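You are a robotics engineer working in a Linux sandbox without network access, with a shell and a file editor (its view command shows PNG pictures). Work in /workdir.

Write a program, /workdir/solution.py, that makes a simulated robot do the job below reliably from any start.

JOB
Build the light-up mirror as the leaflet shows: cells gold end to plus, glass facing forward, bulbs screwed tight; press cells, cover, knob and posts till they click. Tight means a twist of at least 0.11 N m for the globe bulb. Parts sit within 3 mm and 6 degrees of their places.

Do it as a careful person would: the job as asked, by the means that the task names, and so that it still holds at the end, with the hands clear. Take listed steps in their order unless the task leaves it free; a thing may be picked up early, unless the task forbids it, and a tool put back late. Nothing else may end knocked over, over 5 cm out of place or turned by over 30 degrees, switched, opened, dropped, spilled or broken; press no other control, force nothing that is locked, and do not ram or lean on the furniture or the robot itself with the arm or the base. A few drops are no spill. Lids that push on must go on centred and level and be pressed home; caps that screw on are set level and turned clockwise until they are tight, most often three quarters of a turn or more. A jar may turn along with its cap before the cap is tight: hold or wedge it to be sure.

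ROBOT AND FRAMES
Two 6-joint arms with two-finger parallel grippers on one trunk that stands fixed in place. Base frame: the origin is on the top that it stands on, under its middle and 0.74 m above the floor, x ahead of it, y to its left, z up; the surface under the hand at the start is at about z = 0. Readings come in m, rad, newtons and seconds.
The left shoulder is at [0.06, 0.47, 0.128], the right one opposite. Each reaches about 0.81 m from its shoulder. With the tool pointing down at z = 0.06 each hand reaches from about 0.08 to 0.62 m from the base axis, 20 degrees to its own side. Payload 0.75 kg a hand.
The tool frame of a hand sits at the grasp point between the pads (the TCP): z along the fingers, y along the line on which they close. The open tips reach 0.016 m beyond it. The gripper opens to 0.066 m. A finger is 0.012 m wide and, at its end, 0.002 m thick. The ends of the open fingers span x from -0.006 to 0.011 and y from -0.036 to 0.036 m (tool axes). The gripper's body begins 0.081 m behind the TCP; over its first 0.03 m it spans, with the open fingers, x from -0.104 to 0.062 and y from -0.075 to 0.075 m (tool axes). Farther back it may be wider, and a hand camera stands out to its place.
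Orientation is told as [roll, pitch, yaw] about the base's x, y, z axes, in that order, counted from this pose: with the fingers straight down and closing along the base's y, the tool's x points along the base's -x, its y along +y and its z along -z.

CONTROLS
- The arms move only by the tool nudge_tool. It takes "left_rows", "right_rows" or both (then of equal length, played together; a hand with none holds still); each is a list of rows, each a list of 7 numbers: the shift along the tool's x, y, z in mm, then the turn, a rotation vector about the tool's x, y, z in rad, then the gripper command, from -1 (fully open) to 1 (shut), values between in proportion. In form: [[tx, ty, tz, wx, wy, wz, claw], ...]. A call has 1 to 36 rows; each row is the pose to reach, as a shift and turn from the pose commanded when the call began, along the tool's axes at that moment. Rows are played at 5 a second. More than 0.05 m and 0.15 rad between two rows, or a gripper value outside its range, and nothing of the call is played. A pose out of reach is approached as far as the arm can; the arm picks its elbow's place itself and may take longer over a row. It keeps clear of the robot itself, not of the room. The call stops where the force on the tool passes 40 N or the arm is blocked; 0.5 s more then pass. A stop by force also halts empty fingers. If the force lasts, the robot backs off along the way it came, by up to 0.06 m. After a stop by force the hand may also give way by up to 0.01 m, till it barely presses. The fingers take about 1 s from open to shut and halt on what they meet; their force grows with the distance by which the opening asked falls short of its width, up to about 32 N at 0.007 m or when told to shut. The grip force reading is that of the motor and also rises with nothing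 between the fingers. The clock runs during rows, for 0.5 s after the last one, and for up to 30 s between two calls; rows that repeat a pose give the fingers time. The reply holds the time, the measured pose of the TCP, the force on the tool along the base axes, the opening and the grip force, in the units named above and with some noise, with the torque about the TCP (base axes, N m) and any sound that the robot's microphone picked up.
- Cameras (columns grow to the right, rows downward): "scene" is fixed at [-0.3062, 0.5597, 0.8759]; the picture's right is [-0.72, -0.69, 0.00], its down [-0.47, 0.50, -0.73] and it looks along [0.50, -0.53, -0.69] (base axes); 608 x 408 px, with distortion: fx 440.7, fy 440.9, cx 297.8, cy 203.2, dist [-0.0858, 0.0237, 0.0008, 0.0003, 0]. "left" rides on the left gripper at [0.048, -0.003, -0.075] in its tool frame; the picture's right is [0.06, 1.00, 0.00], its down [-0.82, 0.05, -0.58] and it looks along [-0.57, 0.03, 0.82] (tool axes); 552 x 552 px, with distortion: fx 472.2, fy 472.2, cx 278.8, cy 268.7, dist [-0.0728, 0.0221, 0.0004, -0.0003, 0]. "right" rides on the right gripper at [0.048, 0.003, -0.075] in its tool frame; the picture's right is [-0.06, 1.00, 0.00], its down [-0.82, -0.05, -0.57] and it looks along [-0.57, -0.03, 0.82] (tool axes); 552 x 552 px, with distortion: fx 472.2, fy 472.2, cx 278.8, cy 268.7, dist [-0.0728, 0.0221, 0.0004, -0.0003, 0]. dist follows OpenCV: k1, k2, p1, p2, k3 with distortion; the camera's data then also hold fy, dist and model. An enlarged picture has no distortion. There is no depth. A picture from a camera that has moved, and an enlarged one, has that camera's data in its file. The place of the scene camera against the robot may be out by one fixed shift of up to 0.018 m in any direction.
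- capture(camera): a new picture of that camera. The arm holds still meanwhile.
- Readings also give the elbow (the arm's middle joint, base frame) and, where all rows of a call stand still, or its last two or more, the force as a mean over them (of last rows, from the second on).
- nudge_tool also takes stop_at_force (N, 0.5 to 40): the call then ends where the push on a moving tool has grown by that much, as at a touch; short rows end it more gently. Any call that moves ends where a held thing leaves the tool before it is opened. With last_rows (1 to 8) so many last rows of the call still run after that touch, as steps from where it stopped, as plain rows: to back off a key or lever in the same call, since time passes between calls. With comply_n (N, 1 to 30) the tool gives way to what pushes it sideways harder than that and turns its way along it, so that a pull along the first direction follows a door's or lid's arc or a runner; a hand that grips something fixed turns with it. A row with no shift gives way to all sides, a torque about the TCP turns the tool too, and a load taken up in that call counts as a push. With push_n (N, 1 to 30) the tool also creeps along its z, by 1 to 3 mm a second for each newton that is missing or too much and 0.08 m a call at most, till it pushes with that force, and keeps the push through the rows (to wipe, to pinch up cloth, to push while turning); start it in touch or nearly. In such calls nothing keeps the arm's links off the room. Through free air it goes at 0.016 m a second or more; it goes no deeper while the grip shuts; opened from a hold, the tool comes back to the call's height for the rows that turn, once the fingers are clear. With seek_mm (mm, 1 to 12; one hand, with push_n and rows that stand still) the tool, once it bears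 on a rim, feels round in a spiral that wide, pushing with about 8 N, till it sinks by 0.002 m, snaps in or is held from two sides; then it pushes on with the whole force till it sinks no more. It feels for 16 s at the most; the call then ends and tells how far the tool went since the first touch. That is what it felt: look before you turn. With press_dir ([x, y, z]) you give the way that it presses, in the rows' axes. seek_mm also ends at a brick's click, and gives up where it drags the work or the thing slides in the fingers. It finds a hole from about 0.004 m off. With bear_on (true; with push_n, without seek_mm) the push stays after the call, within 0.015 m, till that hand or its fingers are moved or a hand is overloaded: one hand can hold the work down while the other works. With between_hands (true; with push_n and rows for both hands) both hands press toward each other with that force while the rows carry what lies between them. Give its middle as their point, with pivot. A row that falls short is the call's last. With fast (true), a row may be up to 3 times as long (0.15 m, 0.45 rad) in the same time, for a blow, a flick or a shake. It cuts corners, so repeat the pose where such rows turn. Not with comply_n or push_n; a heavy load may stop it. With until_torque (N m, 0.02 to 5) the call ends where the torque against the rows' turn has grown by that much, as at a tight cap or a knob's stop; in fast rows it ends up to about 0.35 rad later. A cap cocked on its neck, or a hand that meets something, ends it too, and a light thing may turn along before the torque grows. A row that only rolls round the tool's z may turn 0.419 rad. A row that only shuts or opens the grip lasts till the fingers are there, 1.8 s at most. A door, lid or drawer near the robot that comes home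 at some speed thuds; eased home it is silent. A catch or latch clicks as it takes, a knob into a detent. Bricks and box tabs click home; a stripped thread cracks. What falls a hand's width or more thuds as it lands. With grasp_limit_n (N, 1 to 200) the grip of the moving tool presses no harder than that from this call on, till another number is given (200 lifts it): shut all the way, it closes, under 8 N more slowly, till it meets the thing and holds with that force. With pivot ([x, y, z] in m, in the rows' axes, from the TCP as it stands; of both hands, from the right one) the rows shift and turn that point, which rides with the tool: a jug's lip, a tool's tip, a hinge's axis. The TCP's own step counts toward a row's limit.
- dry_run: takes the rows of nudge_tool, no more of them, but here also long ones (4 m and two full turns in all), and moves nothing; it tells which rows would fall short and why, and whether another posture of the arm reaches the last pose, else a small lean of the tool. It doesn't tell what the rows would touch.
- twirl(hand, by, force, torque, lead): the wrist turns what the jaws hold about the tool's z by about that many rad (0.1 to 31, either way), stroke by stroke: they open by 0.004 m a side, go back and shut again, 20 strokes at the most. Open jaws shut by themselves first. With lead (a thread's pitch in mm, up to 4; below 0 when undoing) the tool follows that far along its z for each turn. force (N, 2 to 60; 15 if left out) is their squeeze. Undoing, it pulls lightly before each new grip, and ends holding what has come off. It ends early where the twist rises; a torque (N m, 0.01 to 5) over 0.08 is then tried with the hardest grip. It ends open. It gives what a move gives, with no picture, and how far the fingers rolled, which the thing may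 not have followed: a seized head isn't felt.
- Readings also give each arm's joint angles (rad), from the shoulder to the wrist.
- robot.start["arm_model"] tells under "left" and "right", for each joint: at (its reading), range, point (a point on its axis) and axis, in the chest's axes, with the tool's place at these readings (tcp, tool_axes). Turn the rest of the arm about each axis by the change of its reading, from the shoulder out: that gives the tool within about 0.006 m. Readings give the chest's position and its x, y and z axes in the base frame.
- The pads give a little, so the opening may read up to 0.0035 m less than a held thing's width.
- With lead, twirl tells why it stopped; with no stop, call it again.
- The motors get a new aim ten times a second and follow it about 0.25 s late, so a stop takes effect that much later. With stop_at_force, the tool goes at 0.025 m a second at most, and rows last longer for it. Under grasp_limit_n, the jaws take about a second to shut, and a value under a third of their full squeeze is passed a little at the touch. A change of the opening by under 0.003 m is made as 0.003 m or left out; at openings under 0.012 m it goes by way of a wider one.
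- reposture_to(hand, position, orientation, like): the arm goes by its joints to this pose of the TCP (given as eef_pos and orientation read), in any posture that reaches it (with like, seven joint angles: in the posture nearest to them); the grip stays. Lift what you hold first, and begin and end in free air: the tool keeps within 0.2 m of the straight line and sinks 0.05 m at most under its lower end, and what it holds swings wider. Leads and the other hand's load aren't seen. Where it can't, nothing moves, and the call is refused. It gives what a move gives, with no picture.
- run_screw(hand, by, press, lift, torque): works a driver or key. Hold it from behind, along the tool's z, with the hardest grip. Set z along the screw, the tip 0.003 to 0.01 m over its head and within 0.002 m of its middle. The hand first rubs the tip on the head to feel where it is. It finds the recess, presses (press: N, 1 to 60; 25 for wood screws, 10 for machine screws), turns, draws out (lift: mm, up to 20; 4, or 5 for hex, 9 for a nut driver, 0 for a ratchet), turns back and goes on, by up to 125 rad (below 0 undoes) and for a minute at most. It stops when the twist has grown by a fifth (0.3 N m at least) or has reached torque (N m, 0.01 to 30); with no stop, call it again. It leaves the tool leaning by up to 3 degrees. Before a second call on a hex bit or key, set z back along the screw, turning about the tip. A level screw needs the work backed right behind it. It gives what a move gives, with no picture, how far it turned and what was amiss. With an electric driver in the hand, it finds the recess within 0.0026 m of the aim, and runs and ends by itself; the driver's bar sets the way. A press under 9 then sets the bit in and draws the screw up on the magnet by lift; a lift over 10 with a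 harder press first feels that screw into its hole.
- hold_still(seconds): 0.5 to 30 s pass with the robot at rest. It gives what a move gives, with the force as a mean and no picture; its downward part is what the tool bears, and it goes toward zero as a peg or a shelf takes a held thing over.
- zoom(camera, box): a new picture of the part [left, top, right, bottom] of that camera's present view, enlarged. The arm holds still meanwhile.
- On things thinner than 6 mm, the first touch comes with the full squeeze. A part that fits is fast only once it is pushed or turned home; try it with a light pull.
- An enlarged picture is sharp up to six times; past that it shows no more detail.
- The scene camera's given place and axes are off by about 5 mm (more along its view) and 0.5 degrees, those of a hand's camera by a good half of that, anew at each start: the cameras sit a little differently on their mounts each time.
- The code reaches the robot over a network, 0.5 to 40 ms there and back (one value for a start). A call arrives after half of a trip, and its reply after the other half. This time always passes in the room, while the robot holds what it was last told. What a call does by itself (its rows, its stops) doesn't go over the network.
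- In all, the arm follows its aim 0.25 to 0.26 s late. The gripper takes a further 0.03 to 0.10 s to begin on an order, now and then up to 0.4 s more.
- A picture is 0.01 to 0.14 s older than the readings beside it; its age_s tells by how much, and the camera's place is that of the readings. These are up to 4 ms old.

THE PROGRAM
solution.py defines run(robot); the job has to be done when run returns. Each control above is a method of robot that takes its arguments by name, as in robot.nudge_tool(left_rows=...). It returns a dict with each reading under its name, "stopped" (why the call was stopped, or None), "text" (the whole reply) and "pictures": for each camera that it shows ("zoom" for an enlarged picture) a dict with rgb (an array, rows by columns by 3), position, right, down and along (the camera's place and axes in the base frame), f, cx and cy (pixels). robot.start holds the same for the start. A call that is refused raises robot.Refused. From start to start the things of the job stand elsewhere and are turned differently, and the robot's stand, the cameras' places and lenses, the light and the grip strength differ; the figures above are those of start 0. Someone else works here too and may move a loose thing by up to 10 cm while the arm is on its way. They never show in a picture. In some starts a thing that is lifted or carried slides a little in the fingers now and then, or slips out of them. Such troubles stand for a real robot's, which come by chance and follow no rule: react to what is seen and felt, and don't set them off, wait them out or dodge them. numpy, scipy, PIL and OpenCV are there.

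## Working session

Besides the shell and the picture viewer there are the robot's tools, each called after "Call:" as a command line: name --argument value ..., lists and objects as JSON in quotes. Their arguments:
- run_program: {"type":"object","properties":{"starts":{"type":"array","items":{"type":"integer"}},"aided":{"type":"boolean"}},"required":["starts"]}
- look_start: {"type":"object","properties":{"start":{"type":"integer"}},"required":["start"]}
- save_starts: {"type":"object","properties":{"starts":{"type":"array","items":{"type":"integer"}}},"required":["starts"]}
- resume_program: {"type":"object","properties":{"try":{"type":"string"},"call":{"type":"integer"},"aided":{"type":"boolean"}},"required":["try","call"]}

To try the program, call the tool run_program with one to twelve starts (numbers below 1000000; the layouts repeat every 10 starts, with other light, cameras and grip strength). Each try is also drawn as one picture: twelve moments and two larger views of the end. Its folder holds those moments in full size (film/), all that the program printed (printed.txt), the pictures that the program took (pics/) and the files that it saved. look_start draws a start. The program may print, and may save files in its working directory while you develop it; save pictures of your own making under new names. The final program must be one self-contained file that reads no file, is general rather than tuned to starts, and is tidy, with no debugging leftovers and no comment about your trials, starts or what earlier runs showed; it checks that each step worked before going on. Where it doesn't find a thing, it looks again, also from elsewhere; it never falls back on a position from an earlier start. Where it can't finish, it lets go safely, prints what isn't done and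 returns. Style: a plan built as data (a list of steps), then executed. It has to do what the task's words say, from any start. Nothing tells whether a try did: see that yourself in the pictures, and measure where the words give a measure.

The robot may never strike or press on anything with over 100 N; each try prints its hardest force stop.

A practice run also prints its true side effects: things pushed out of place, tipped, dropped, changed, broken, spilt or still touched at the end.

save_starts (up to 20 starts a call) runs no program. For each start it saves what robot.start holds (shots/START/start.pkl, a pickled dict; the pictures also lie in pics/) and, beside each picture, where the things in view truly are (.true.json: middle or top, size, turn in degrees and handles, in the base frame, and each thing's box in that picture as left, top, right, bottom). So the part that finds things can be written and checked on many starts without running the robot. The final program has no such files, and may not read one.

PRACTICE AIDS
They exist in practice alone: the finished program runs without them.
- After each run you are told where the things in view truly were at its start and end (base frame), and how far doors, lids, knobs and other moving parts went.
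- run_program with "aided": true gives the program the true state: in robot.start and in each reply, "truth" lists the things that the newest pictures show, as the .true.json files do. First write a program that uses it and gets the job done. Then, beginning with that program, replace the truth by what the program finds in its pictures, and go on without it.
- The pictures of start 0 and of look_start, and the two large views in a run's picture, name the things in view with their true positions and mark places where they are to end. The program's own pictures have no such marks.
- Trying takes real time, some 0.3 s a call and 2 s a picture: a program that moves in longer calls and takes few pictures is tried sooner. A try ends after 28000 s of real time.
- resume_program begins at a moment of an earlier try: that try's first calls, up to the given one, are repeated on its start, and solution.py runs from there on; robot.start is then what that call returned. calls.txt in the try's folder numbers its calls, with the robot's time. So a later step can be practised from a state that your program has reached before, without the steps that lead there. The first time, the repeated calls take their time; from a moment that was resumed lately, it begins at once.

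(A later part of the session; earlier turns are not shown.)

```bash
cd /workdir; cat src/s1_core.py
```

```text
"""Builds the light-up mirror with two arms.

One Kalman filter holds the errors of arms and cameras and the place of every part. It is corrected
by fitting the parts' outlines to pictures. The job is a list of steps (PLAN); for each, one hand
fetches and fits the part while the other hand's camera watches. Lengths are in mm, angles in rad.
"""
from collections import defaultdict
from contextlib import suppress
from dataclasses import dataclass
from functools import partial
from itertools import chain, product

import cv2
import numpy as np
from scipy.spatial import ConvexHull
from scipy.spatial.distance import cdist

DEG = np.pi / 180
X, Y, Z = np.eye(3)
norm = np.linalg.norm


class Trouble(Exception):
    """A step did not go as it should."""


class NoWay(Trouble):
    """An arm cannot get to where it should."""


# ---------------------------------------------------------------- rigid motions

def pose(place=(0, 0, 0), turn=(0, 0, 0)):
    """The 4 x 4 pose with this place and rotation vector."""
    m = np.eye(4)
    m[:3, :3] = cv2.Rodrigues(np.array(turn, float))[0]
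    m[:3, 3] = place
    return m


def turned(axis, angle):
    return pose(turn=axis * angle)


def raised(m, height):
    return pose(Z * height) @ m


def frame(x, y, z, place):
    """The pose with about these axes."""
    u, _, v = np.linalg.svd(np.c_[x, y, z])
    m = pose(place)
    m[:3, :3] = u @ v
    return m


def inverse(m):
    out = np.eye(4)
    out[:3, :3] = m[:3, :3].T
    out[:3, 3] = -m[:3, :3].T @ m[:3, 3]
    return out


def apply(m, points):
    return np.asarray(points, float) @ m[:3, :3].T + m[:3, 3]


def rotation_vector(m):
    return cv2.Rodrigues(np.ascontiguousarray(m[:3, :3]))[0].ravel()


def unit(v):
    return v / norm(v)


def adjoint(m):
    """Takes a small (shift, turn) in the axes of m to the same motion about the world's origin."""
    x, y, z = m[:3, 3]
    out = np.zeros((6, 6))
    out[:3, :3] = out[3:, 3:] = m[:3, :3]
    out[:3, 3:] = np.array([[0, -z, y], [z, 0, -x], [-y, x, 0]]) @ m[:3, :3]
    return out


def spread(shift, turn):
    """Six standard deviations from a shift in mm and a turn in degrees (one or three of each)."""
    return np.r_[np.ones(3) * shift, np.ones(3) * turn * DEG]


# ---------------------------------------------------------------- shapes

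class Solid:
    """A convex body that hides what lies behind it, except through the openings in its top."""

    def __init__(self, corners, openings=()):
        self.corners = np.array(corners, float)
        self.faces = np.unique(ConvexHull(self.corners).equations.round(6), axis=0)
        self.openings = np.array(openings, float).reshape(-1, 4)

    def gap(self, point):
        return (self.faces[:, :3] @ point + self.faces[:, 3]).max()

    def hides(self, eye, points):
        at_eye = self.faces[:, :3] @ eye + self.faces[:, 3] + 0.35
        rate = (points - eye) @ self.faces[:, :3].T
        crossing = -at_eye / np.where(abs(rate) < 1e-9, 1e-9, rate)
        enter = np.where(rate < -1e-9, crossing, 0).max(1).clip(0)
        leave = np.where(rate < -1e-9, 1, crossing).min(1).clip(None, 1)
        hidden = enter < leave
        entry = eye + enter[:, None] * (points - eye)
        for opening in self.openings:
            within = [(abs(p[:, :2] - opening[:2]) < opening[2:] + 0.2).all(1) for p in (entry, points)]
            hidden &= ~(within[0] & within[1])
        return hidden


def unhidden(eye, points, bodies):
    """Which points no body hides from eye. A body is a pose with a list of solids."""
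    free = np.ones(len(points), bool)
    for place, solids in bodies:
        to_body = inverse(place)
        own_eye, ends = apply(to_body, eye), apply(to_body, points)
        for solid in solids:
            free[free] = ~solid.hides(own_eye, ends[free])
    return free


def corners(low, high):
    return [(x, y, z) for x in (low[0], high[0]) for y in (low[1], high[1]) for z in (low[2], high[2])]


def circle(centre, radius, axis, count):
    """Points on a circle, and its direction at each."""
    u = unit(np.cross(axis, X if abs(axis[0]) < 0.7 else Y))
    v = np.cross(axis, u)
    a = np.linspace(0, 2 * np.pi, count, endpoint=False)[:, None]
    return centre + radius * (np.cos(a) * u + np.sin(a) * v), np.cos(a) * v - np.sin(a) * u


class Shape:
    """What a thing shows to a camera: edges, round outlines, coloured spots and solids."""

    def __init__(self, step=1.5, rests=((0, 0, 0),)):
        self.step, self.rests = step, rests     # rests: the ways in which it may lie, as turns in degrees
        self.edges, self.rods, self.balls, self.solids, self.spots = [], [], [], [], {}

    def _along(self, a, b):
        count = max(2, int(norm(b - a) / self.step + 0.37))
        return a + (np.arange(count)[:, None] + 0.5) / count * (b - a)

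    def line(self, a, b):
        a, b = np.array(a, float), np.array(b, float)
        points = self._along(a, b)
        self.edges.append((points, np.tile(unit(b - a), (len(points), 1))))

    def rectangle(self, centre, half_x, half_y, trim=1.0):
        x, y, z = centre
        for k in (1, -1):
            self.line((x + k * half_x, y - half_y + trim, z), (x + k * half_x, y + half_y - trim, z))
            self.line((x - half_x + trim, y + k * half_y, z), (x + half_x - trim, y + k * half_y, z))

    def ring(self, centre, radius, axis=Z):
        self.edges.append(circle(centre, radius, axis, max(16, int(6 * radius / self.step))))

    def rod(self, a, b, radius):
        """The outline of a cylinder, or of a rounded edge."""
        a, b = np.array(a, float), np.array(b, float)
        self.rods.append((self._along(a, b), unit(b - a), radius))

    def ball(self, centre, radius):
        self.balls.append((np.array(centre, float), radius))
        bands = [circle(centre + Z * radius * np.sin(a), radius * np.cos(a), Z, 12)[0]
                 for a in np.linspace(-1.3, 1.3, 7)]
        self.solids.append(Solid(np.vstack(bands)))

    def cylinder(self, a, b, radius):
        """The outline and the solid of a cylinder, without its rims."""
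        axis = unit(np.subtract(b, a))
        self.rod(a, b, radius)
        self.solids.append(Solid(np.vstack([circle(end, radius, axis, 24)[0] for end in (a, b)])))

    def block(self, low, high, trim=1.0):
        """The twelve edges and the solid of a box."""
        low, high = np.array(low, float), np.array(high, float)
        self.solids.append(Solid(corners(low, high)))
        for start in np.array(corners(low, high)):
            for k, axis in enumerate((X, Y, Z)):
                if start[k] == low[k] and high[k] - low[k] > 2 * trim + 1:
                    self.line(start + axis * trim, start + axis * (high[k] - low[k] - trim))

    def paint(self, colour, xs, ys, zs):
        points = np.stack(np.meshgrid(xs, ys, zs), -1).reshape(-1, 3)
        self.spots[colour] = np.vstack([self.spots.get(colour, np.zeros((0, 3))), points])

    def outline(self, eye):
        """Points on all edges and on the outlines as seen from eye, with their directions."""
        parts = list(self.edges)
        for points, axis, radius in self.rods:
            to_eye = eye - points[0] - axis * ((eye - points[0]) @ axis)
            sine = min(1.0, radius / norm(to_eye))
            across = np.cross(axis, unit(to_eye)) * np.sqrt(1 - sine ** 2)
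            for k in (1, -1):
                parts.append((points + radius * (sine * unit(to_eye) + k * across), np.tile(axis, (len(points), 1))))
        for centre, radius in self.balls:
            to_eye, sine = unit(eye - centre), radius / norm(eye - centre)
            parts.append(circle(centre + to_eye * radius * sine, radius * np.sqrt(1 - sine ** 2), to_eye, 72))
        return np.vstack([p for p, _ in parts]), np.vstack([d for _, d in parts])

    def corners(self):
        return np.vstack([solid.corners for solid in self.solids])


# ---------------------------------------------------------------- pictures

# Each colour as (red against green, yellow against blue), in logarithms, and how far it may stray.
COLOURS = {"pink": (0.27, 0.13, 0.08, 0.11), "wood": (0.14, 0.26, 0.06, 0.10), "gold": (0.19, 0.50, 0.11, 0.24),
           "blue": (-0.20, -0.40, 0.24, 0.30), "white": (0.04, 0.09, 0.06, 0.10)}


class Picture:
    """An undistorted picture, as brightness and two colour contrasts."""

    def __init__(self, camera, shot):
        self.camera, self.rgb = camera, shot["rgb"]
        self.focal, self.centre = shot["f"], np.array([shot["cx"], shot["cy"]])
        self.size = np.array(self.rgb.shape[1::-1])
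        red, green, blue = cv2.split(np.log(cv2.GaussianBlur(self.rgb.astype(np.float32), (0, 0), 0.7) + 25))
        self.layers = np.dstack([(red + green + blue) / 3, red - green, (red + green) / 2 - blue])
        grain = np.median(norm(self.layers[:, 2:] - self.layers[:, :-2], axis=2)) / 2
        self.faint = max(0.008, 2.2 * float(grain))

    def project(self, points):
        return points[..., :2] / points[..., 2:].clip(1) * self.focal + self.centre

    def shows(self, pixels):
        return ((pixels > 4) & (pixels < self.size - 5)).all(-1)

    def sample(self, pixels):
        pixels = pixels.astype(np.float32)
        return cv2.remap(self.layers, pixels[..., 0], pixels[..., 1], cv2.INTER_LINEAR, None, cv2.BORDER_REPLICATE)

    def edges(self, pixels, normals, reach):
        """The offsets and strengths of the four strongest edges along each normal."""
        steps = np.arange(-reach - 2, reach + 3, dtype=float)
        lines = pixels[:, None] + steps[:, None] * normals[:, None]
        along = normals[:, None, ::-1] * (-1, 1)
        profile = sum(self.sample(lines + k * along) for k in (-1.5, 0, 1.5)) / 3
        slope = norm(profile[:, 2:] - profile[:, :-2], axis=2) / 2
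        a, b, c = slope[:, :-2], slope[:, 1:-1], slope[:, 2:]
        peaks = np.where((b > a) & (b >= c) & (b > self.faint), b, 0)
        best = np.arange(len(pixels))[:, None], np.argsort(-peaks, 1)[:, :4]
        between = (a - c)[best] / np.minimum(2 * (a - 2 * b + c)[best], -1e-9) * (peaks[best] > 0)
        return steps[2:-2][best[1]] + between, peaks[best].clip(0, 0.07)

    def edge_maps(self, slack):
        """For eight directions: how well an edge across it lies within slack pixels."""
        smooth = cv2.GaussianBlur(self.layers, (0, 0), 0.8)
        right, down = cv2.Sobel(smooth, -1, 1, 0) / 8, cv2.Sobel(smooth, -1, 0, 1) / 8
        disc = cv2.getStructuringElement(cv2.MORPH_ELLIPSE, (2 * int(slack / 2 + 0.5) + 1,) * 2)
        maps = []
        for angle in np.arange(8) * np.pi / 8:
            c, s = np.float32([np.cos(angle), np.sin(angle)])
            across = norm(right * c + down * s, axis=2) - norm(down * c - right * s, axis=2)
            maps.append(cv2.GaussianBlur(cv2.dilate((across / 0.025).clip(0, 1), disc), (0, 0), 0.5 + slack / 3))
        return np.array(maps)

    def colour_map(self, colour):
        *middle, stray_red, stray_yellow = COLOURS[colour]
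        contrast = cv2.GaussianBlur(self.layers, (0, 0), 1.5)
        miss = norm((contrast[..., 1:] - middle) / (stray_red, stray_yellow), axis=2)
        return (1.8 - miss).clip(0, 1) * (contrast[..., 0] > np.log(55))


# ---------------------------------------------------------------- what is believed about the world

class Belief:
    """Mean and covariance of the errors of all links, six numbers for each."""

    def __init__(self):
        self.mean, self.cov = np.zeros(0), np.zeros((0, 0))


class Link:
    """An uncertain pose in a chain of frames."""

    def __init__(self, belief, anchor, deviation):
        self.belief, self.at = belief, slice(len(belief.mean), len(belief.mean) + 6)
        belief.mean, belief.cov = np.pad(belief.mean, (0, 6)), np.pad(belief.cov, (0, 6))
        self.reset(anchor, deviation)

    @property
    def error(self):
        return self.belief.mean[self.at]

    def reset(self, anchor, deviation):
        self.anchor = anchor
        self.fade(0, deviation)

    def fade(self, keep, deviation):
        """Keeps only that share of what is known about this link."""
        self.belief.mean[self.at] *= keep
        self.belief.cov[self.at] *= keep
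        self.belief.cov[:, self.at] *= keep
        self.loosen(deviation * np.sqrt(1 - keep ** 2))

    def loosen(self, deviation):
        self.belief.cov[self.at, self.at] += np.diag(deviation ** 2)

    def after(self, parent):
        """Pose and Jacobian (world motion per error) of the frame that this link hangs on parent."""
        start, jacobian = parent.locate() if parent else (np.eye(4), np.zeros((6, len(self.belief.mean))))
        end = start @ self.anchor @ pose(self.error[:3], self.error[3:])
        jacobian[:, self.at] = adjoint(end)
        return end, jacobian


class Thing:
    """Something that stands on the table (parent None), in another thing or in a hand."""

    def __init__(self, belief, name, shape, parent=None, place=np.eye(4), deviation=spread(0, 0)):
        self.name, self.shape, self.parent = name, shape, parent
        self.link = Link(belief, place, deviation)
        self.known = False

    def locate(self):
        return self.link.after(self.parent)

    @property
    def pose(self):
        return self.locate()[0]

    @property
    def middle(self):
        points = self.shape.corners()
        return apply(self.pose, (points.min(0) + points.max(0)) / 2)

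    def hang(self, parent, world_pose, deviation):
        self.parent = parent
        self.link.reset(inverse(parent.pose) @ world_pose if parent else world_pose, deviation)

    def sliding(self, shift, turn):
        """Deviations, in its own axes, for a slide by shift and a turn by turn (degrees) on a level top."""
        up = self.pose[2, :3]
        return spread(shift * np.sqrt((1 - up ** 2).clip(0)), turn * abs(up))


class Camera(Thing):
    def __init__(self, belief, name, shot, parent, parent_pose, deviation):
        place = frame(shot["right"], shot["down"], shot["along"], np.array(shot["position"]) * 1000)
        super().__init__(belief, name, None, parent, inverse(parent_pose) @ place, deviation)
        self.focal, self.centre = shot["f"], np.array([shot["cx"], shot["cy"]])
        self.size = np.array(shot["rgb"].shape[1::-1])


@dataclass
class Sight:
    """How well a picture bears out a thing's believed pose."""
    length: float = 0.0     # pixels of outline in view
    edges: float = 0.0      # the share of them that lies on edges
    colour: float = 1.0     # the share of its coloured spots that have their colour

    @property
    def quality(self):
        return self.edges * (0.4 + 0.6 * self.colour)

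    @property
    def good(self):
        return self.length > 40 and self.edges > (0.42 if self.colour > 0.4 else 0.72)


class Vision:
    """Takes pictures and corrects the belief by them."""

    def __init__(self, robot, belief):
        self.robot, self.belief = robot, belief
        self.things, self.arms = [], []

    def snap(self, camera, focus=None, span=None):
        """A picture of the whole view, or of about span mm round the point focus."""
        low, high = np.zeros(2), camera.size
        if focus is not None:
            point = apply(inverse(camera.pose), focus)
            share = np.clip(span * camera.focal / max(point[2], 1) / camera.size.min(), 0.2, 1)
            middle = point[:2] / max(point[2], 1) * camera.focal + camera.centre
            size = np.round(camera.size * share)
            low = np.clip(np.round(middle - size / 2), 0, camera.size - size)
            high = low + size
        reply = self.robot.zoom(camera=camera.name, box=[int(v) for v in (*low, *high)])
        return Picture(camera, reply["pictures"]["zoom"])

    def _in_view(self, picture, thing, place, point_sets):
        """For each set of points of a thing at that place: which are in the picture and not hidden."""
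        camera = picture.camera.pose
        points = apply(place, np.vstack(point_sets))
        local = apply(inverse(camera), points)
        free = (local[:, 2] > 30) & picture.shows(picture.project(local))
        bodies = [(place if t is thing else t.pose, t.shape.solids) for t in self.things if t.known or t is thing]
        bodies += [body for arm in self.arms for body in arm.bodies(picture.camera)]
        free[free] = unhidden(camera[:3, 3], points[free], bodies)
        return np.split(free, np.cumsum([len(s) for s in point_sets])[:-1])

    def _visible(self, picture, thing, place):
        """Masks of the visible points of a thing's outline and of each of its colours."""
        points, _ = thing.shape.outline(apply(inverse(place), picture.camera.pose[:3, 3]))
        outline, *spots = self._in_view(picture, thing, place, [points, *thing.shape.spots.values()])
        return outline, dict(zip(thing.shape.spots, spots))

    @staticmethod
    def _trace(picture, thing, place, mask):
        """World points, pixels, normals and pixel lengths of the masked points of an outline."""
        camera = picture.camera.pose
        points, directions = thing.shape.outline(apply(inverse(place), camera[:3, 3]))
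        to_camera = inverse(camera) @ place
        pixels = picture.project(apply(to_camera, points[mask]))
        along = picture.project(apply(to_camera, points[mask] + 0.1 * directions[mask])) - pixels
        length = norm(along, axis=1) + 1e-9
        normals = along[:, ::-1] * (-1, 1) / length[:, None]
        return apply(place, points[mask]), pixels, normals, length * 10 * thing.shape.step

    @staticmethod
    def _gradient(picture, points, normals):
        """Pixels that each world point moves along its normal, per world motion."""
        camera = picture.camera.pose
        local = apply(inverse(camera), points)
        pull = np.c_[normals, -(normals * local[:, :2]).sum(1) / local[:, 2]] * picture.focal / local[:, 2:]
        pull = pull @ camera[:3, :3].T
        return np.c_[pull, np.cross(points, pull)]

    def _solve(self, picture, prior, terms):
        """One step of the iterated filter. Returns the covariance that goes with the new mean."""
        count = len(prior)
        total, pull = np.zeros((count, count)), np.zeros(count)
        for thing, points, gradient, misses, weights in terms:
            relative = thing.locate()[1] - picture.camera.locate()[1]
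            information = gradient.T @ (gradient * weights[:, None])
            to_world = adjoint(pose(points.mean(0)))
            floor = to_world @ np.diag(spread(0.08, 0.08) ** 2) @ to_world.T
            temper = np.linalg.inv(np.eye(6) + information @ floor)
            total += relative.T @ temper @ information @ relative
            pull += relative.T @ temper @ gradient.T @ (weights * misses)
        cov = np.linalg.solve(np.eye(count) + self.belief.cov @ total, self.belief.cov)
        self.belief.mean = prior + cov @ (pull + total @ (self.belief.mean - prior))
        return (cov + cov.T) / 2

    def _align(self, picture, things, prior, widest):
        """Draws the outlines onto the picture's edges, within an ever narrower band."""
        cov, masks, bands = self.belief.cov, {}, {}
        for turn in range(9):
            terms = []
            for thing in things:
                place, jacobian = thing.locate()
                if turn in (0, 4):
                    masks[thing] = self._visible(picture, thing, place)[0]
                if masks[thing].sum() < 8:
                    continue
                points, pixels, normals, lengths = self._trace(picture, thing, place, masks[thing])
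                gradient = self._gradient(picture, points, normals)
                if thing not in bands:
                    relative = jacobian - picture.camera.locate()[1]
                    doubt = (gradient @ (relative @ self.belief.cov @ relative.T) * gradient).sum(1)
                    bands[thing] = np.clip(1.3 * np.sqrt(doubt.mean()), 1.5, widest)
                band = bands[thing] ** max(0, 1 - turn / 7)
                offsets, strengths = picture.edges(pixels, normals, int(2.5 * band) + 1)
                shares = strengths * np.exp(-0.5 * (offsets / band) ** 2)
                trust = shares.sum(1) / (shares.sum(1) + 0.01)
                misses = (shares * offsets).sum(1) / (shares.sum(1) + 1e-12)
                terms.append((thing, points, gradient, misses, trust * (lengths / 4).clip(0, 1) / (4 * band ** 2)))
            cov = self._solve(picture, prior, terms)
        return cov

    def judge(self, picture, thing):
        place = thing.pose
        outline, spots = self._visible(picture, thing, place)
        if outline.sum() < 8:
            return Sight()
        _, pixels, normals, lengths = self._trace(picture, thing, place, outline)
        offsets, strengths = picture.edges(pixels, normals, 2)
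        slack = max(1.3, 0.4 * np.percentile(lengths, 80) / thing.shape.step)
        hits = ((abs(offsets) < slack) & (strengths > 0)).any(1)
        to_camera, matches = inverse(picture.camera.pose) @ place, []
        for colour, mask in spots.items():
            if mask.any():
                column, row = picture.project(apply(to_camera, thing.shape.spots[colour][mask])).astype(int).T
                matches += list(picture.colour_map(colour)[row, column])
        return Sight(lengths.sum(), lengths @ hits / lengths.sum(), np.mean(matches) if len(matches) > 3 else 1.0)

    def fit(self, picture, things=None, start=None, widest=14):
        """Corrects the belief by the things that the picture bears out, and tells how well it shows each."""
        things = [t for t in things or self.things if t.known]
        prior, sights = self.belief.mean.copy(), {}
        things = [t for t in things if self._visible(picture, t, t.pose)[0].sum() >= 8]
        while things:
            self.belief.mean = (prior if start is None else start).copy()
            cov = self._align(picture, things, prior, widest)
            sights.update({t: self.judge(picture, t) for t in things})
            if all(sights[t].good for t in things):
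                self.belief.cov = cov
                break
            things = [t for t in things if sights[t].good]
            self.belief.mean = prior.copy()
        return defaultdict(Sight, sights)

    def look(self, camera, focus=None, span=None):
        return self.fit(self.snap(camera, focus, span))

    def search(self, picture, things, plane, reach, angles, step):
        """The likeliest motions of a group of things along the x-y plane of the frame plane."""
        to_camera = inverse(picture.camera.pose)
        slack = step * picture.focal / max(apply(to_camera, plane[:3, 3])[2], 60)
        colours = sorted({colour for thing in things for colour in thing.shape.spots})
        maps = np.concatenate([picture.edge_maps(slack), *[picture.colour_map(c)[None] for c in colours]])
        maps = np.pad(maps, ((0, 0), (1, 1), (1, 1)), constant_values=0.3).astype(np.float32)
        grid = [np.arange(-r, r + step / 2, step) for r in np.ones(2) * reach]
        shifts = np.stack(np.meshgrid(*grid, [0]), -1).reshape(-1, 3)
        seen_shifts = np.float32(shifts @ (to_camera @ plane)[:3, :3].T)
        twins = [t.middle for t in self.things if t.name == things[0].name and t.known and t is not things[0]]
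        found, middle = [], things[0].middle
        for angle in angles:
            motion = plane @ turned(Z, angle) @ inverse(plane)
            points, layers, weights = self._probes(picture, things, motion, colours)
            pixels = picture.project(np.float32(apply(to_camera, points)) + seen_shifts[:, None])
            pixels = np.clip(pixels + 1.5, 0, picture.size + 1).astype(int)
            scores = maps[layers, pixels[..., 1], pixels[..., 0]] @ weights
            for twin in twins:
                scores[norm(apply(inverse(plane), [apply(motion, middle), twin]).T @ (1, -1) + shifts, axis=1) < 14] = 0
            for _ in range(2):
                best = scores.argmax()
                found.append((scores[best], plane @ pose(shifts[best], Z * angle) @ inverse(plane)))
                scores[norm(shifts - shifts[best], axis=1) < 4 * step] = 0
        return [motion for _, motion in sorted(found, key=lambda item: -item[0])]

    def _probes(self, picture, things, motion, colours):
        """A thinned set of the points that the things would show, each with its map and weight."""
        eye = picture.camera.pose[:3, 3]
        bodies = [(motion @ thing.pose, thing.shape.solids) for thing in things]
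        edges, spots = [], []
        for thing, (place, _) in zip(things, bodies):
            own_eye = apply(inverse(place), eye)
            sets = [thing.shape.outline(own_eye)[0], *thing.shape.spots.values()]
            masks = [unhidden(eye, apply(place, points), bodies) for points in sets]
            points, _, normals, lengths = self._trace(picture, thing, place, masks[0])
            edges.append(np.c_[points, np.round(np.arctan2(*normals.T[::-1]) * 8 / np.pi) % 8, lengths])
            for colour, own, mask in zip(thing.shape.spots, sets[1:], masks[1:]):
                spots.append(np.c_[apply(place, own), np.tile((8 + colours.index(colour), 1), (len(own), 1))][mask])
        probes = []
        for group, count, share in ((edges, 170, 0.65), (spots, 50, 0.35)):
            if sum(map(len, group)):
                group = np.vstack(group)
                group = group[::len(group) // count + 1]
                probes.append(np.c_[group[:, :4], share * group[:, 4] / group[:, 4].sum()])
        probes = np.vstack(probes)
        return probes[:, :3], probes[:, 3].astype(int), probes[:, 4]

    def _mean_for(self, picture, things, motion):
        """The likeliest errors with which the things would appear as if they had made that motion."""
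        prior = self.belief.mean.copy()
        to_camera = inverse(picture.camera.pose) @ motion
        marks = {t: t.shape.corners()[::len(t.shape.corners()) // 16 + 1] for t in things}
        aims = {t: picture.project(apply(to_camera @ t.pose, marks[t])) for t in things}
        for _ in range(4):
            terms = []
            for thing in things:
                points = apply(thing.pose, marks[thing])
                misses = aims[thing] - picture.project(apply(inverse(picture.camera.pose), points))
                points, normals = points.repeat(2, 0), np.tile(np.eye(2), (len(points), 1))
                weights = picture.shows(aims[thing]).repeat(2) / 4.0
                terms.append((thing, points, self._gradient(picture, points, normals), misses.ravel(), weights))
            self._solve(picture, prior, terms)
        mean, self.belief.mean = self.belief.mean, prior
        return mean

    def remember(self, thing):
        """A function that brings back what is believed now, with the present place of thing."""
        mean, cov, anchor, parent = self.belief.mean.copy(), self.belief.cov.copy(), thing.link.anchor, thing.parent

        def bring_back():
            self.belief.mean, self.belief.cov, thing.link.anchor, thing.parent = mean.copy(), cov.copy(), anchor, parent
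        return bring_back

    def acquire(self, picture, things, plane, reach, angles, step, deviation=None, bar=0.0):
        """Searches for a group of things and tells the quality of the match, or 0 if none is above bar.
        With a deviation, the first of them is taken to have moved and its link is set anew;
        without, the miss is put down to the errors of arm and camera."""
        first, place, was_known = things[0], things[0].pose, [t.known for t in things]
        for thing in things:
            thing.known = True
        undo, results = self.remember(first), []
        tried = [apply(place, first.shape.corners())] if bar else []
        for motion in self.search(picture, things, plane, reach, angles, step):
            marks = apply(motion @ place, first.shape.corners())
            if len(tried) == 4 or any(abs(marks - other).max() < 1.5 * step for other in tried):
                continue
            tried.append(marks)
            if deviation is None:
                sights = self.fit(picture, things, self._mean_for(picture, things, motion), widest=7)
            else:
                first.hang(first.parent, motion @ place, deviation)
                sights = self.fit(picture, things, widest=7)
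            if sights[first].good:
                quality = np.average([sights[t].quality for t in things], weights=[sights[t].length for t in things])
                results += [(quality, self.remember(first))] if quality > bar else []
            undo()
        if not results:
            for thing, known in zip(things, was_known):
                thing.known = known
        quality, adopt = max(results, key=lambda result: result[0], default=(0, undo))
        adopt()
        return quality

    def follow(self, picture, thing, plane, deviation):
        """Fits the picture, also trying whether thing has slid a little along plane. Tells how well it shows each thing."""
        sights = self.fit(picture)
        bar = sights[thing].quality + 0.05 if sights[thing].good else 0
        if sights[thing].length > 40 and bar < 0.95:
            if self.acquire(picture, [thing], plane, 20, np.arange(-24, 25, 3) * DEG, 2, deviation, bar):
                sights[thing] = self.judge(picture, thing)
        return sights
```

```bash
cd /workdir; cat src/s2_kit.py src/s3_arm.py
```

```text
# ---------------------------------------------------------------- the kit
# A part's frame has the axes of the finished mirror: x to its back, y to the left, z up.

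def slab(shape, half_x, half_y, top, rounding, openings=(), bottom=0.3):
    """A plate with rounded corners and softened edges."""
    outline = []
    for k in (1, -1):
        x, y = half_x - rounding - 1, half_y - rounding - 1
        shape.rod((k * (half_x - 1), -y, top - 1), (k * (half_x - 1), y, top - 1), 1)
        shape.rod((-x, k * (half_y - 1), top - 1), (x, k * (half_y - 1), top - 1), 1)
        for j in (1, -1):
            centre = np.array([k * (half_x - rounding), j * (half_y - rounding), 0])
            outline += [centre + rounding * np.array([k * np.cos(a), j * np.sin(a), 0]) for a in np.arange(4) * 30 * DEG]
    shape.rectangle((0, 0, bottom), half_x - 0.2, half_y - 0.2, rounding + 1)
    shape.solids.append(Solid(outline + [p + Z * top for p in outline], openings))


def plinth_shape():
    s = Shape(2.0, ())
    bay, holes = (-25, 62, 34, 40), [(45, 100, 10.3, 12.3), (45, -100, 10.3, 12.3), (-30, -92, 3.3, 6.3)]
    slab(s, 70, 125, 30, 10, [(x, y, a + 1.5, b + 1.5) for x, y, a, b in [bay] + holes])
    for (x, y, a, b), wide, deep in [(bay, 1, 1)] + [(hole, 1.5, 2) for hole in holes]:
        s.rectangle((x, y, 30 - deep), a, b)
        s.rectangle((x, y, 30), a + wide, b + wide)
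    for x in (-40.5, -9.5):
        for side in (0.75, -0.75):
            for k in (1, -1):
                s.line((x + side, 11 + k, 30), (x + side, 11 + 4 * k, 30))
                s.line((x + k, 11 + side, 30), (x + 4 * k, 11 + side, 30))
    s.rod((-30, -30, 32), (-30, -30, 40), 3)
    s.paint("pink", (-64, -45, -15, 20, 64), np.linspace(-116, 0, 6), 30.2)
    s.paint("pink", (-64, 22, 64), np.linspace(20, 116, 5), 30.2)
    return s


def tray_shape(half_x=135, half_y=90, top=22, rounding=5):
    s = Shape(2.5, ())
    slab(s, half_x, half_y, top, rounding)
    s.paint("wood", np.linspace(8 - half_x, half_x - 8, 10), np.linspace(5 - half_y, half_y - 5, 6), top + 0.2)
    return s


def cell_shape(radius=8.9, minus=32.3, band=-14.2, plus=-30.7):
    s = Shape()
    s.cylinder((0, plus, 0), (0, minus, 0), radius)
    for y, inset in ((minus, 0.3), (band, 0), (plus, 0.3)):
        s.ring((0, y, 0), radius - inset, Y)
    for angle in np.arange(8) * 45 * DEG:
        x, z = 9.1 * np.cos(angle), 9.1 * np.sin(angle)
        s.paint("blue", x, np.linspace(-8, 28, 5), z)
        s.paint("gold", x, (-28, -23, -18), z)
    return s


def cover_shape(under=6.5, top=8.5, grip_x=6, grip_y=15.6, height=22, skirt_x=33.7, skirt_y=39.7, chamfer=1.5):
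    s = Shape()
    s.block((-37, -43, under), (37, 43, top), 2)
    s.block((-grip_x, -grip_y, top), (grip_x, grip_y, height), 1.5)
    s.block((-skirt_x, -skirt_y, chamfer), (skirt_x, skirt_y, under + 1), 2)
    s.rectangle((0, 0, 0), skirt_x - chamfer, skirt_y - chamfer)
    s.paint("white", (-30, -18, 18, 30), (-35, -12, 12, 35), top + 0.2)
    return s


def knob_shape(radius=12.85, seam=12, top=16.2, rim=12.2):
    s = Shape(1.2)
    s.cylinder((0, 0, 0), (0, 0, 16), radius)
    s.ring((0, 0, 0), radius)
    s.ring((0, 0, seam), radius)
    s.ring((0, 0, top), rim)
    s.paint("gold", (-7, 0, 7), (-7, 0, 7), 17)
    for angle in np.arange(12) * 30 * DEG:
        s.paint("gold", 13.1 * np.cos(angle), 13.1 * np.sin(angle), (3, 6, 9))
    return s


def post_shape(shoulder=144.1, peg=6, peg_y=6, groove=3.6, mouth=6.15, chamfer=1.55, foot=1.2, seam=23.9, half_x=9.9, half_y=11.9):
    s = Shape(1.8)
    s.solids.append(Solid(corners((-half_x, -half_y, foot), (half_x, half_y, shoulder))))
    s.block((-peg, -peg_y, shoulder - 1), (peg, peg_y, 155 - chamfer))
    s.rectangle((0, 0, 155), peg - chamfer, peg_y - chamfer)
    s.rectangle((0, 0, 0), half_x - foot, half_y - foot)
    s.rectangle((0, 0, foot), half_x, half_y)
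    s.rectangle((0, 0, seam), half_x, half_y)
    for k in (1, -1):
        for x in (half_x, mouth):
            s.line((k * x, -11, shoulder), (k * x, 11, shoulder))
        for y in (half_y, -half_y):
            s.line((k * half_x, y, 3), (k * half_x, y, shoulder - 1))
            s.line((k * groove, y, 28), (k * groove, y, shoulder - 12))
            s.line((k * mouth, y, shoulder), (k * half_x, y, shoulder))
    return s


def mirror_shape(half_x=2.8, half_y=91.9, height=119):
    s = Shape(2.0)
    s.block((-half_x, -half_y, 0), (half_x, half_y, height))
    return s


def rail_shape(top=30.6, pitch=62, outer=12.4, inner=8.9, half_x=16.05, half_y=122.1, bottom=0.1):
    s = Shape(2.0)
    slab(s, half_x, half_y, top, 4, bottom=bottom)
    for y in pitch * np.array([-1.5, -0.5, 0.5, 1.5]):
        s.ring((0, y, top + 0.1), outer)
        s.ring((0, y, top + 0.1), inner)
    s.paint("pink", (-10, 10), (-114, -62, 0, 62, 114), top + 0.2)
    s.paint("pink", (-16.1, 16.1), np.linspace(-105, 105, 8), 15)
    return s


def bulb_shape(radius=16.4, neck=9.95, collar=15.4, screw=6.6, inset=0.25):
    s = Shape(1.2)
    s.ball((0, 0, 40.5), radius)
    s.cylinder((0, 0, collar + 1), (0, 0, 22), neck)
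    s.solids.append(Solid(np.vstack([circle(Z * z, r, Z, 16)[0] for z, r in ((22, neck), (30, 12.6))])))
    s.ring((0, 0, collar), neck - inset)
    s.cylinder((0, 0, 4), (0, 0, collar), screw)
    s.paint("white", (-7, 0, 7), (-7, 0, 7), 40.5 + radius)
    return s


def magnifier_shape(centre=70.2, radius=27.3, half=4.2, glass=24.7, stem_x=2.8, stem_y=5.9):
    s = Shape()
    s.cylinder((-half, 0, centre), (half, 0, centre), radius)
    for x in (half, -half):
        s.ring((x * 0.9, 0, centre), radius - 0.2, X)
    s.ring((-half, 0, centre), glass, X)
    s.block((-stem_x, -stem_y, 0), (stem_x, stem_y, centre - radius + 1))
    for angle in np.arange(16) * 22.5 * DEG:
        s.paint("gold", 0, 28.2 * np.cos(angle), centre + 28.2 * np.sin(angle))
    return s


def finger_shape(opening):
    """The edges of a hand's fingers that its own camera sees, in the tool frame."""
    s = Shape(0.8)
    for k in (1, -1):
        def point(x, y, z):
            return x, k * (opening / 2 + y), z
        s.line(point(7.7, 0, 14.8), point(-0.5, 0, 14.9))
        s.line(point(-2.2, 0.2, 13.1), point(-23.3, 6.0, -45))
        s.line(point(8.3, 3.45, 13.3), point(14.0, 15.8, -15))
    return s


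# ---------------------------------------------------------------- arms

JOINTS = [0, 1, 3, 4, 5, 6]
STIFFNESS = np.array([43, 265, 227, 15, 74, 10]) * 1000.0       # N mm per rad
SLACK = np.array([1.2, 1.2, 1.5, 4, 4, 4]) / 1000               # joint errors that change with the posture
OPEN = 66.0
FINGERS_DOWN = turned(Y, np.pi)
FINGER = [(x, y, 16) for x in (-2.5, 9.7) for y in (-0.8, 3.8)] + [(x, y, -15) for x in (-14, 17) for y in (0, 17)] \
    + [(x, y, z) for x in (-28, 31) for y in (2, 27) for z in (-48, -80)]
FINGER_BALLS = np.array([(3.5, 2, 11, 4.5), (3, 4, 3, 7), (2, 8, -12, 11), (-9, 12, -32, 13), (11, 12, -32, 13),
                         (-15, 14, -55, 15), (17, 14, -55, 15)])
HAND_BALLS = np.array([(x, y, -92, 17) for x in (-9, 9) for y in (-62, -37, -12, 12, 37, 62)]
                      + [(48, 0, -78, 15), (-78, 14, -122, 30), (-78, -14, -122, 30), (0, 0, -130, 36), (0, 0, -180, 40)])


def pointing(place, heading, lean=0.0):
    """A tool pose whose camera looks towards heading and whose fingers lean that way (degrees)."""
    return pose(place, Z * heading * DEG) @ turned(Y, -lean * DEG) @ FINGERS_DOWN


def reading(reply, side):
    roll, pitch, yaw = reply[side + "_orientation"]
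    place = np.array(reply[side + "_eef_pos"]) * 1000
    return pose(place, Z * yaw) @ turned(Y, pitch) @ turned(X, roll) @ FINGERS_DOWN


class Arm:
    """One arm. Poses are true poses of the tool, as far as they are known; joints are as the motors read."""

    def __init__(self, cell, side):
        start, belief = cell.robot.start, cell.belief
        model, chest = start["arm_model"][side], np.array(start["chest position"]) * 1000
        self.cell, self.side = cell, side
        self.home, self.limits = np.array(model["at"])[JOINTS], np.array(model["range"])[JOINTS]
        self.pivots = np.array(model["point"])[JOINTS] * 1000 + chest
        self.axes = np.array([unit(axis) for axis in np.array(model["axis"])[JOINTS]])
        self.twists = np.array([np.r_[np.c_[np.cross(np.eye(3), axis), np.cross(pivot, axis)], np.zeros((1, 4))]
                                for pivot, axis in zip(self.pivots, self.axes)])
        self.tool = frame(*model["tool_axes"], np.array(model["tcp"]) * 1000 + chest)
        self.base = Link(belief, np.eye(4), spread((3, 3, 2), (0.5, 0.5, 0.7)))
        self.offsets = Link(belief, np.eye(4), np.array([1, 1, 1, 3, 3, 3]) * DEG)
        self.slack = Link(belief, np.eye(4), SLACK)
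        self.camera = Camera(belief, side, start["pictures"][side], self, reading(start, side), spread(2, 0.4))
        self.joints = self.home
        self.read(start)
        self.aim, self.lag, self.trend, self.command = self.joints, np.zeros(6), np.zeros(6), None
        self.drag = np.array([[-3, -26, -9, -3, -4, -3], [3, 0, 5, 3, 4, 3]]) / 1000
        self.opening, self.adrift = OPEN, True

    # kinematics

    def _chain(self, joints):
        """The tool's pose, and a point on and the axis of each joint."""
        angles = (joints - self.home)[:, None, None]
        steps = np.eye(4) + np.sin(angles) * self.twists + (1 - np.cos(angles)) * self.twists @ self.twists
        for k in range(1, 6):
            steps[k] = steps[k - 1] @ steps[k]
        pivots = (steps[:, :3, :3] @ self.pivots[:, :, None])[..., 0] + steps[:, :3, 3]
        return steps[5] @ self.tool, pivots, (steps[:, :3, :3] @ self.axes[:, :, None])[..., 0]

    def _invert(self, goal, joints):
        for _ in range(25):
            m, pivots, axes = self._chain(joints)
            miss = np.r_[goal[:3, 3] - m[:3, 3], rotation_vector(goal @ inverse(m))]
            if norm(miss[:3]) < 0.01 and norm(miss[3:]) < 5e-5:
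                return joints
            step = np.linalg.lstsq(np.c_[np.cross(axes, m[:3, 3] - pivots), axes].T, miss, rcond=None)[0]
            joints = joints + step * min(1, 0.4 / abs(step).max())
        return None

    def _true_chain(self, joints):
        base = pose(self.base.error[:3], self.base.error[3:])
        m, pivots, axes = self._chain(joints + self.offsets.error + self.slack.error)
        return base @ m, apply(base, pivots), axes @ base[:3, :3].T

    def locate(self):
        m, pivots, axes = self._true_chain(self.joints)
        jacobian = self.base.after(None)[1]
        jacobian[:, self.offsets.at] = jacobian[:, self.slack.at] = np.c_[np.cross(pivots, axes), axes].T
        return m, jacobian

    def pose_at(self, joints):
        return self._true_chain(joints)[0]

    @property
    def pose(self):
        return self.pose_at(self.joints)

    def solve(self, goal, near=None, margin=0.04):
        """The joints that truly put the tool at goal, or None."""
        error = self.offsets.error + self.slack.error
        if near is None:
            bearing = np.arctan2(*(goal[:2, 3] - self.pivots[0, :2])[::-1])
            sideways = pose(turn=-Z * bearing)[:3, :3] @ goal[:3, 1]
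            roll = np.arctan2(-sideways[0], sideways[1]) * -(self.axes[5] @ self.tool[:3, 2])
            near = np.array([bearing * self.axes[0, 2], 0, 1.8, 0, 1.3, roll])
        joints = self._invert(inverse(pose(self.base.error[:3], self.base.error[3:])) @ goal, near + error)
        return joints - error if joints is not None and self.allows(joints - error, margin) else None

    def allows(self, joints, margin):
        """Whether the joints are within their ranges, with wrist and elbow bent."""
        inside = (joints > self.limits[:, 0] + margin) & (joints < self.limits[:, 1] - margin)
        return inside.all() and joints[4] > 0.2 and joints[2] > 0.15

    # the room that it takes

    def balls(self, joints, opening=None):
        """Balls (centre, radius) that enclose the fingers, the rest of the hand and the arm."""
        m, pivots, _ = self._true_chain(joints)
        half = (self.width if opening is None else opening) / 2
        hand = np.vstack([(FINGER_BALLS + (0, half, 0, 0)) * (1, k, 1, 1) for k in (1, -1)] + [HAND_BALLS])
        limbs = [np.linspace(pivots[a], pivots[b], 6) for a, b in ((1, 2), (2, 4))]
        return np.vstack([np.c_[apply(m, hand[:, :3]), hand[:, 3]], np.c_[np.vstack(limbs), np.full(12, 42)]])

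    def bodies(self, camera):
        """What of this arm may stand in a camera's way, as poses with solids."""
        m = self.pose
        bodies = [(m @ pose(Y * k * self.width / 2), [solid]) for k, solid in zip((1, -1), FINGER_SOLIDS)]
        if camera is not self.camera:
            _, pivots, _ = self._true_chain(self.joints)
            limbs = [Solid(np.vstack([p + corners([-38] * 3, [38] * 3) for p in pivots[[a, b]]])) for a, b in ((1, 2), (2, 4))]
            bodies += [(m, HAND_SOLIDS), (np.eye(4), limbs)]
        return bodies

    # moving

    def read(self, reply):
        joints = np.array(reply[self.side + "_joint angles"])[JOINTS]
        finer = self._invert(reading(reply, self.side), joints)
        joints = finer if finer is not None and abs(finer - joints).max() < 0.02 else joints
        self.slack.fade(np.exp(-norm(joints - self.joints) / 0.7), SLACK)
        self.joints, self.width = joints, reply[self.side + "_width"] * 1000

    def synchronise(self):
        """Makes the commanded pose known, in free air."""
        m = self._chain(self.joints)[0]
        r = (m @ FINGERS_DOWN)[:3, :3]
        angles = [np.arctan2(r[2, 1], r[2, 2]), -np.arcsin(r[2, 0]), np.arctan2(r[1, 0], r[0, 0])]
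        self.aim, self.lag = self.joints, np.zeros(6)
        self.cell.call("reposture_to", hand=self.side, position=list(m[:3, 3] / 1000), orientation=angles,
                       like=list(np.insert(self.joints, 2, 0)))
        self.command, self.adrift = m, False

    def _drag(self, joints):
        """How far the command must lead each joint against friction, going down and going up."""
        pivots = self._chain(joints)[1]
        return self.drag * (1, norm((pivots[4] - pivots[1])[:2]) / 400, 1, 1, 1, 1)

    def play(self, path, leads=None, **options):
        """Plays one row for each set of joints. The command leads them by their friction, and further by leads.
        False if the torque that was asked for ended it."""
        commands, last = [], self.command
        for k, joints in enumerate(path):
            self.aim, self.trend = joints, np.clip(self.trend + joints - self.aim, -0.001, 0.001)
            self.lag = np.select([self.trend <= -0.001, self.trend >= 0.001], self._drag(joints), self.lag)
            lead = self.lag + (0 if leads is None else leads[k])
            command = self._chain(np.clip(joints + lead, *(self.limits + (0.012, -0.012)).T))[0]
            step = inverse(last) @ command
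            count = int(max(norm(step[:3, 3]) / 48, norm(rotation_vector(step)) / 0.145)) + 1
            commands += [last @ pose(step[:3, 3] * i / count, rotation_vector(step) * i / count) for i in range(1, count + 1)]
            commands[-1] = last = command
        for first in range(0, len(commands), 36):
            steps = [inverse(self.command) @ command for command in commands[first:first + 36]]
            rows = [[*map(float, np.r_[s[:3, 3], rotation_vector(s)]), 1 - self.opening / 33] for s in steps]
            reply = self.cell.call("nudge_tool", **{self.side + "_rows": rows}, **options)
            self.command = commands[first + len(steps) - 1]
            if reply["stopped"] or "out of reach" in reply["text"]:
                self.lose_track()
                if "until_torque" in options and "torque" in str(reply["stopped"]):
                    return False
                raise Trouble(f"the {self.side} arm was stopped")
        return True

    def lose_track(self):
        """After a stop, the commanded pose is known only roughly."""
        self.command, self.aim, self.adrift = self._chain(self.joints)[0], self.joints, True
        self.lag, self.trend = np.zeros((2, 6))

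    def grip(self, opening, force=200):
        self.opening = float(np.clip(opening, 0, OPEN))
        for _ in range(3):
            before = self.width
            rows = [[0, 0, 0, 0, 0, 0, 1 - self.opening / 33]] * 2
            if self.cell.call("nudge_tool", **{self.side + "_rows": rows}, grasp_limit_n=force)["stopped"]:
                self.lose_track()
            if abs(self.width - self.opening) < 1.5 or abs(self.width - before) < 0.5:
                break

    def straight(self, goal, step=6.0):
        """The joints along a straight line from the present aim to goal."""
        start = self.pose_at(self.aim)
        way = inverse(start) @ goal
        count = int(max(norm(way[:3, 3]) / step, norm(rotation_vector(way)) * 150 / step)) + 1
        path = [self.aim]
        for share in np.arange(1, count + 1) / count:
            path.append(self.solve(start @ pose(way[:3, 3] * share, rotation_vector(way) * share), path[-1], 0.015))
            if path[-1] is None:
                raise NoWay(f"the {self.side} arm cannot reach")
        return path[1:]

    def slide(self, goal, step=6.0):
        path = self.straight(goal, step)
        self.play(path + path[-1:])

    def rise(self, height, step=6.0):
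        self.slide(raised(self.pose_at(self.aim), height), step)

    def settle(self, goal, sway=0.02):
        """Comes to rest at goal from a little above, with every joint turning the way it will on going down,
        and learns from the miss how the friction holds the joints back."""
        joints, above = self.solve(goal, self.aim, 0.02), self.solve(raised(goal, 10), self.aim, 0.0)
        if joints is None or above is None:
            raise NoWay(f"the {self.side} arm cannot reach")
        back = 1.5 * (above - joints)
        back = np.where(back < -0.002, -1, 1) * np.maximum(abs(back), sway * np.array([0.8, 0.6, 0.8, 1, 1, 1]))
        if self.pose_at(joints + back)[2, 3] < goal[2, 3] + 6:
            back += above - joints
        start = np.clip(joints + back, *(self.limits + (0.012, -0.012)).T)
        self.play([*np.linspace(self.aim, start, 4)[1:], *np.linspace(start, joints, 8), joints])
        way, scale = ((back < 0).astype(int), np.arange(6)), self._drag(joints)[0] / self.drag[0]
        self.drag[way] += np.clip(0.5 * (joints - self.joints) / scale, -0.012, 0.012)
        self.drag[0] = np.minimum(self.drag[0], self.drag[1] - 0.001)

    def steady(self, goal, play, marks=((0, 0, 0),)):
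        """Settles again and again, till these points of the tool frame lie within play of their aim, seen from above."""
        for attempt in range(8):
            self.settle(goal)
            miss = apply(self.pose, marks) - apply(goal, marks)
            note("   steady", miss.ravel(), (self.joints - self.aim) * 1000)
            if norm(miss[:, :2], axis=1).max() < play * (0.8 + attempt / 10) and abs(miss[:, 2]).max() < 2.5:
                break

    def roll(self, angle, drop=0.0, step=0.3, **options):
        """Turns the last joint clockwise, seen from above, while the hand sinks by drop. False if it was stopped."""
        end = self.solve(raised(self.pose_at(self.aim), -drop), self.aim, 0.0) if drop else self.aim
        end = end + np.eye(6)[5] * angle * np.sign(self.axes[5] @ self.tool[:3, 2])
        path = list(np.linspace(self.aim, end, int(abs(angle) / step) + 2)[1:])
        return self.play(path + path[-1:], **options)

    def bearing(self):
        """About how hard the hand bears down, in N, from how far it is held above its aim."""
        m, pivots, axes = self._true_chain(self.joints)
        give = (np.cross(axes, m[:3, 3] - pivots)[:, 2] ** 2 / STIFFNESS).sum()
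        return (m[2, 3] - self.pose_at(self.aim)[2, 3]) / max(give, 0.6)

    def _level(self):
        """Takes the height that the hand has for its aim."""
        place = self.pose_at(self.aim)
        joints = self.solve(raised(place, self.pose[2, 3] - place[2, 3]), self.aim, 0.0)
        self.aim = self.aim if joints is None else joints

    def ease(self):
        """Ceases to bear down."""
        self._level()
        self.play([self.aim] * 2)

    def bear_down(self, at, until):
        """Bears down ever harder on the point at, without straying sideways, until that function is true."""
        trim, lead = np.zeros((2, 6))
        for force in range(6, 49, 3):
            self._level()
            if until():
                break
            _, pivots, axes = self._true_chain(self.aim)
            trim += 0.5 * (self.aim - self.joints)
            before, lead = lead, trim - force * np.cross(axes, at - pivots)[:, 2] / STIFFNESS
            self.play([self.aim] * 4, [(before + lead) / 2] + [lead] * 3)
            note("press", force, self.pose[:3, 3] - self.pose_at(self.aim)[:3, 3], self.cell.heard)
        self.play([self.aim] * 3, [lead / 2, 0, 0])

    def travel(self, goal):
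        """Goes to goal through free air."""
        joints = self.solve(goal)
        if joints is None:
            raise NoWay(f"the {self.side} arm cannot reach")
        if self.adrift:
            self.synchronise()
        path, last = [], self.aim
        for stop in self.cell.route(self, joints):
            path += list(np.linspace(last, stop, int(self.span(last, stop) / 38) + 2)[1:])
            last = stop
        path[-1:] = list(np.linspace(path[-2] if len(path) > 1 else self.aim, joints, 3)[1:])
        self.play(path + [joints])

    def span(self, a, b):
        """About how far the hand goes between two sets of joints."""
        reach = norm((self._chain((a + b) / 2)[0][:3, 3] - self.pivots[0])[:2])
        return norm((b - a) * (reach, reach, 350, 280, 280, 280))


FINGER_SOLIDS = [Solid(np.array(FINGER) * (1, k, 1)) for k in (1, -1)]
HAND_SOLIDS = [Solid(corners(*box)) for box in (((-24, -78, -106), (24, 78, -74)), ((20, -14, -100), (66, 14, -64)),
                                                ((-106, -34, -150), (-45, 34, -95)), ((-40, -40, -230), (40, 40, -100)))]
```

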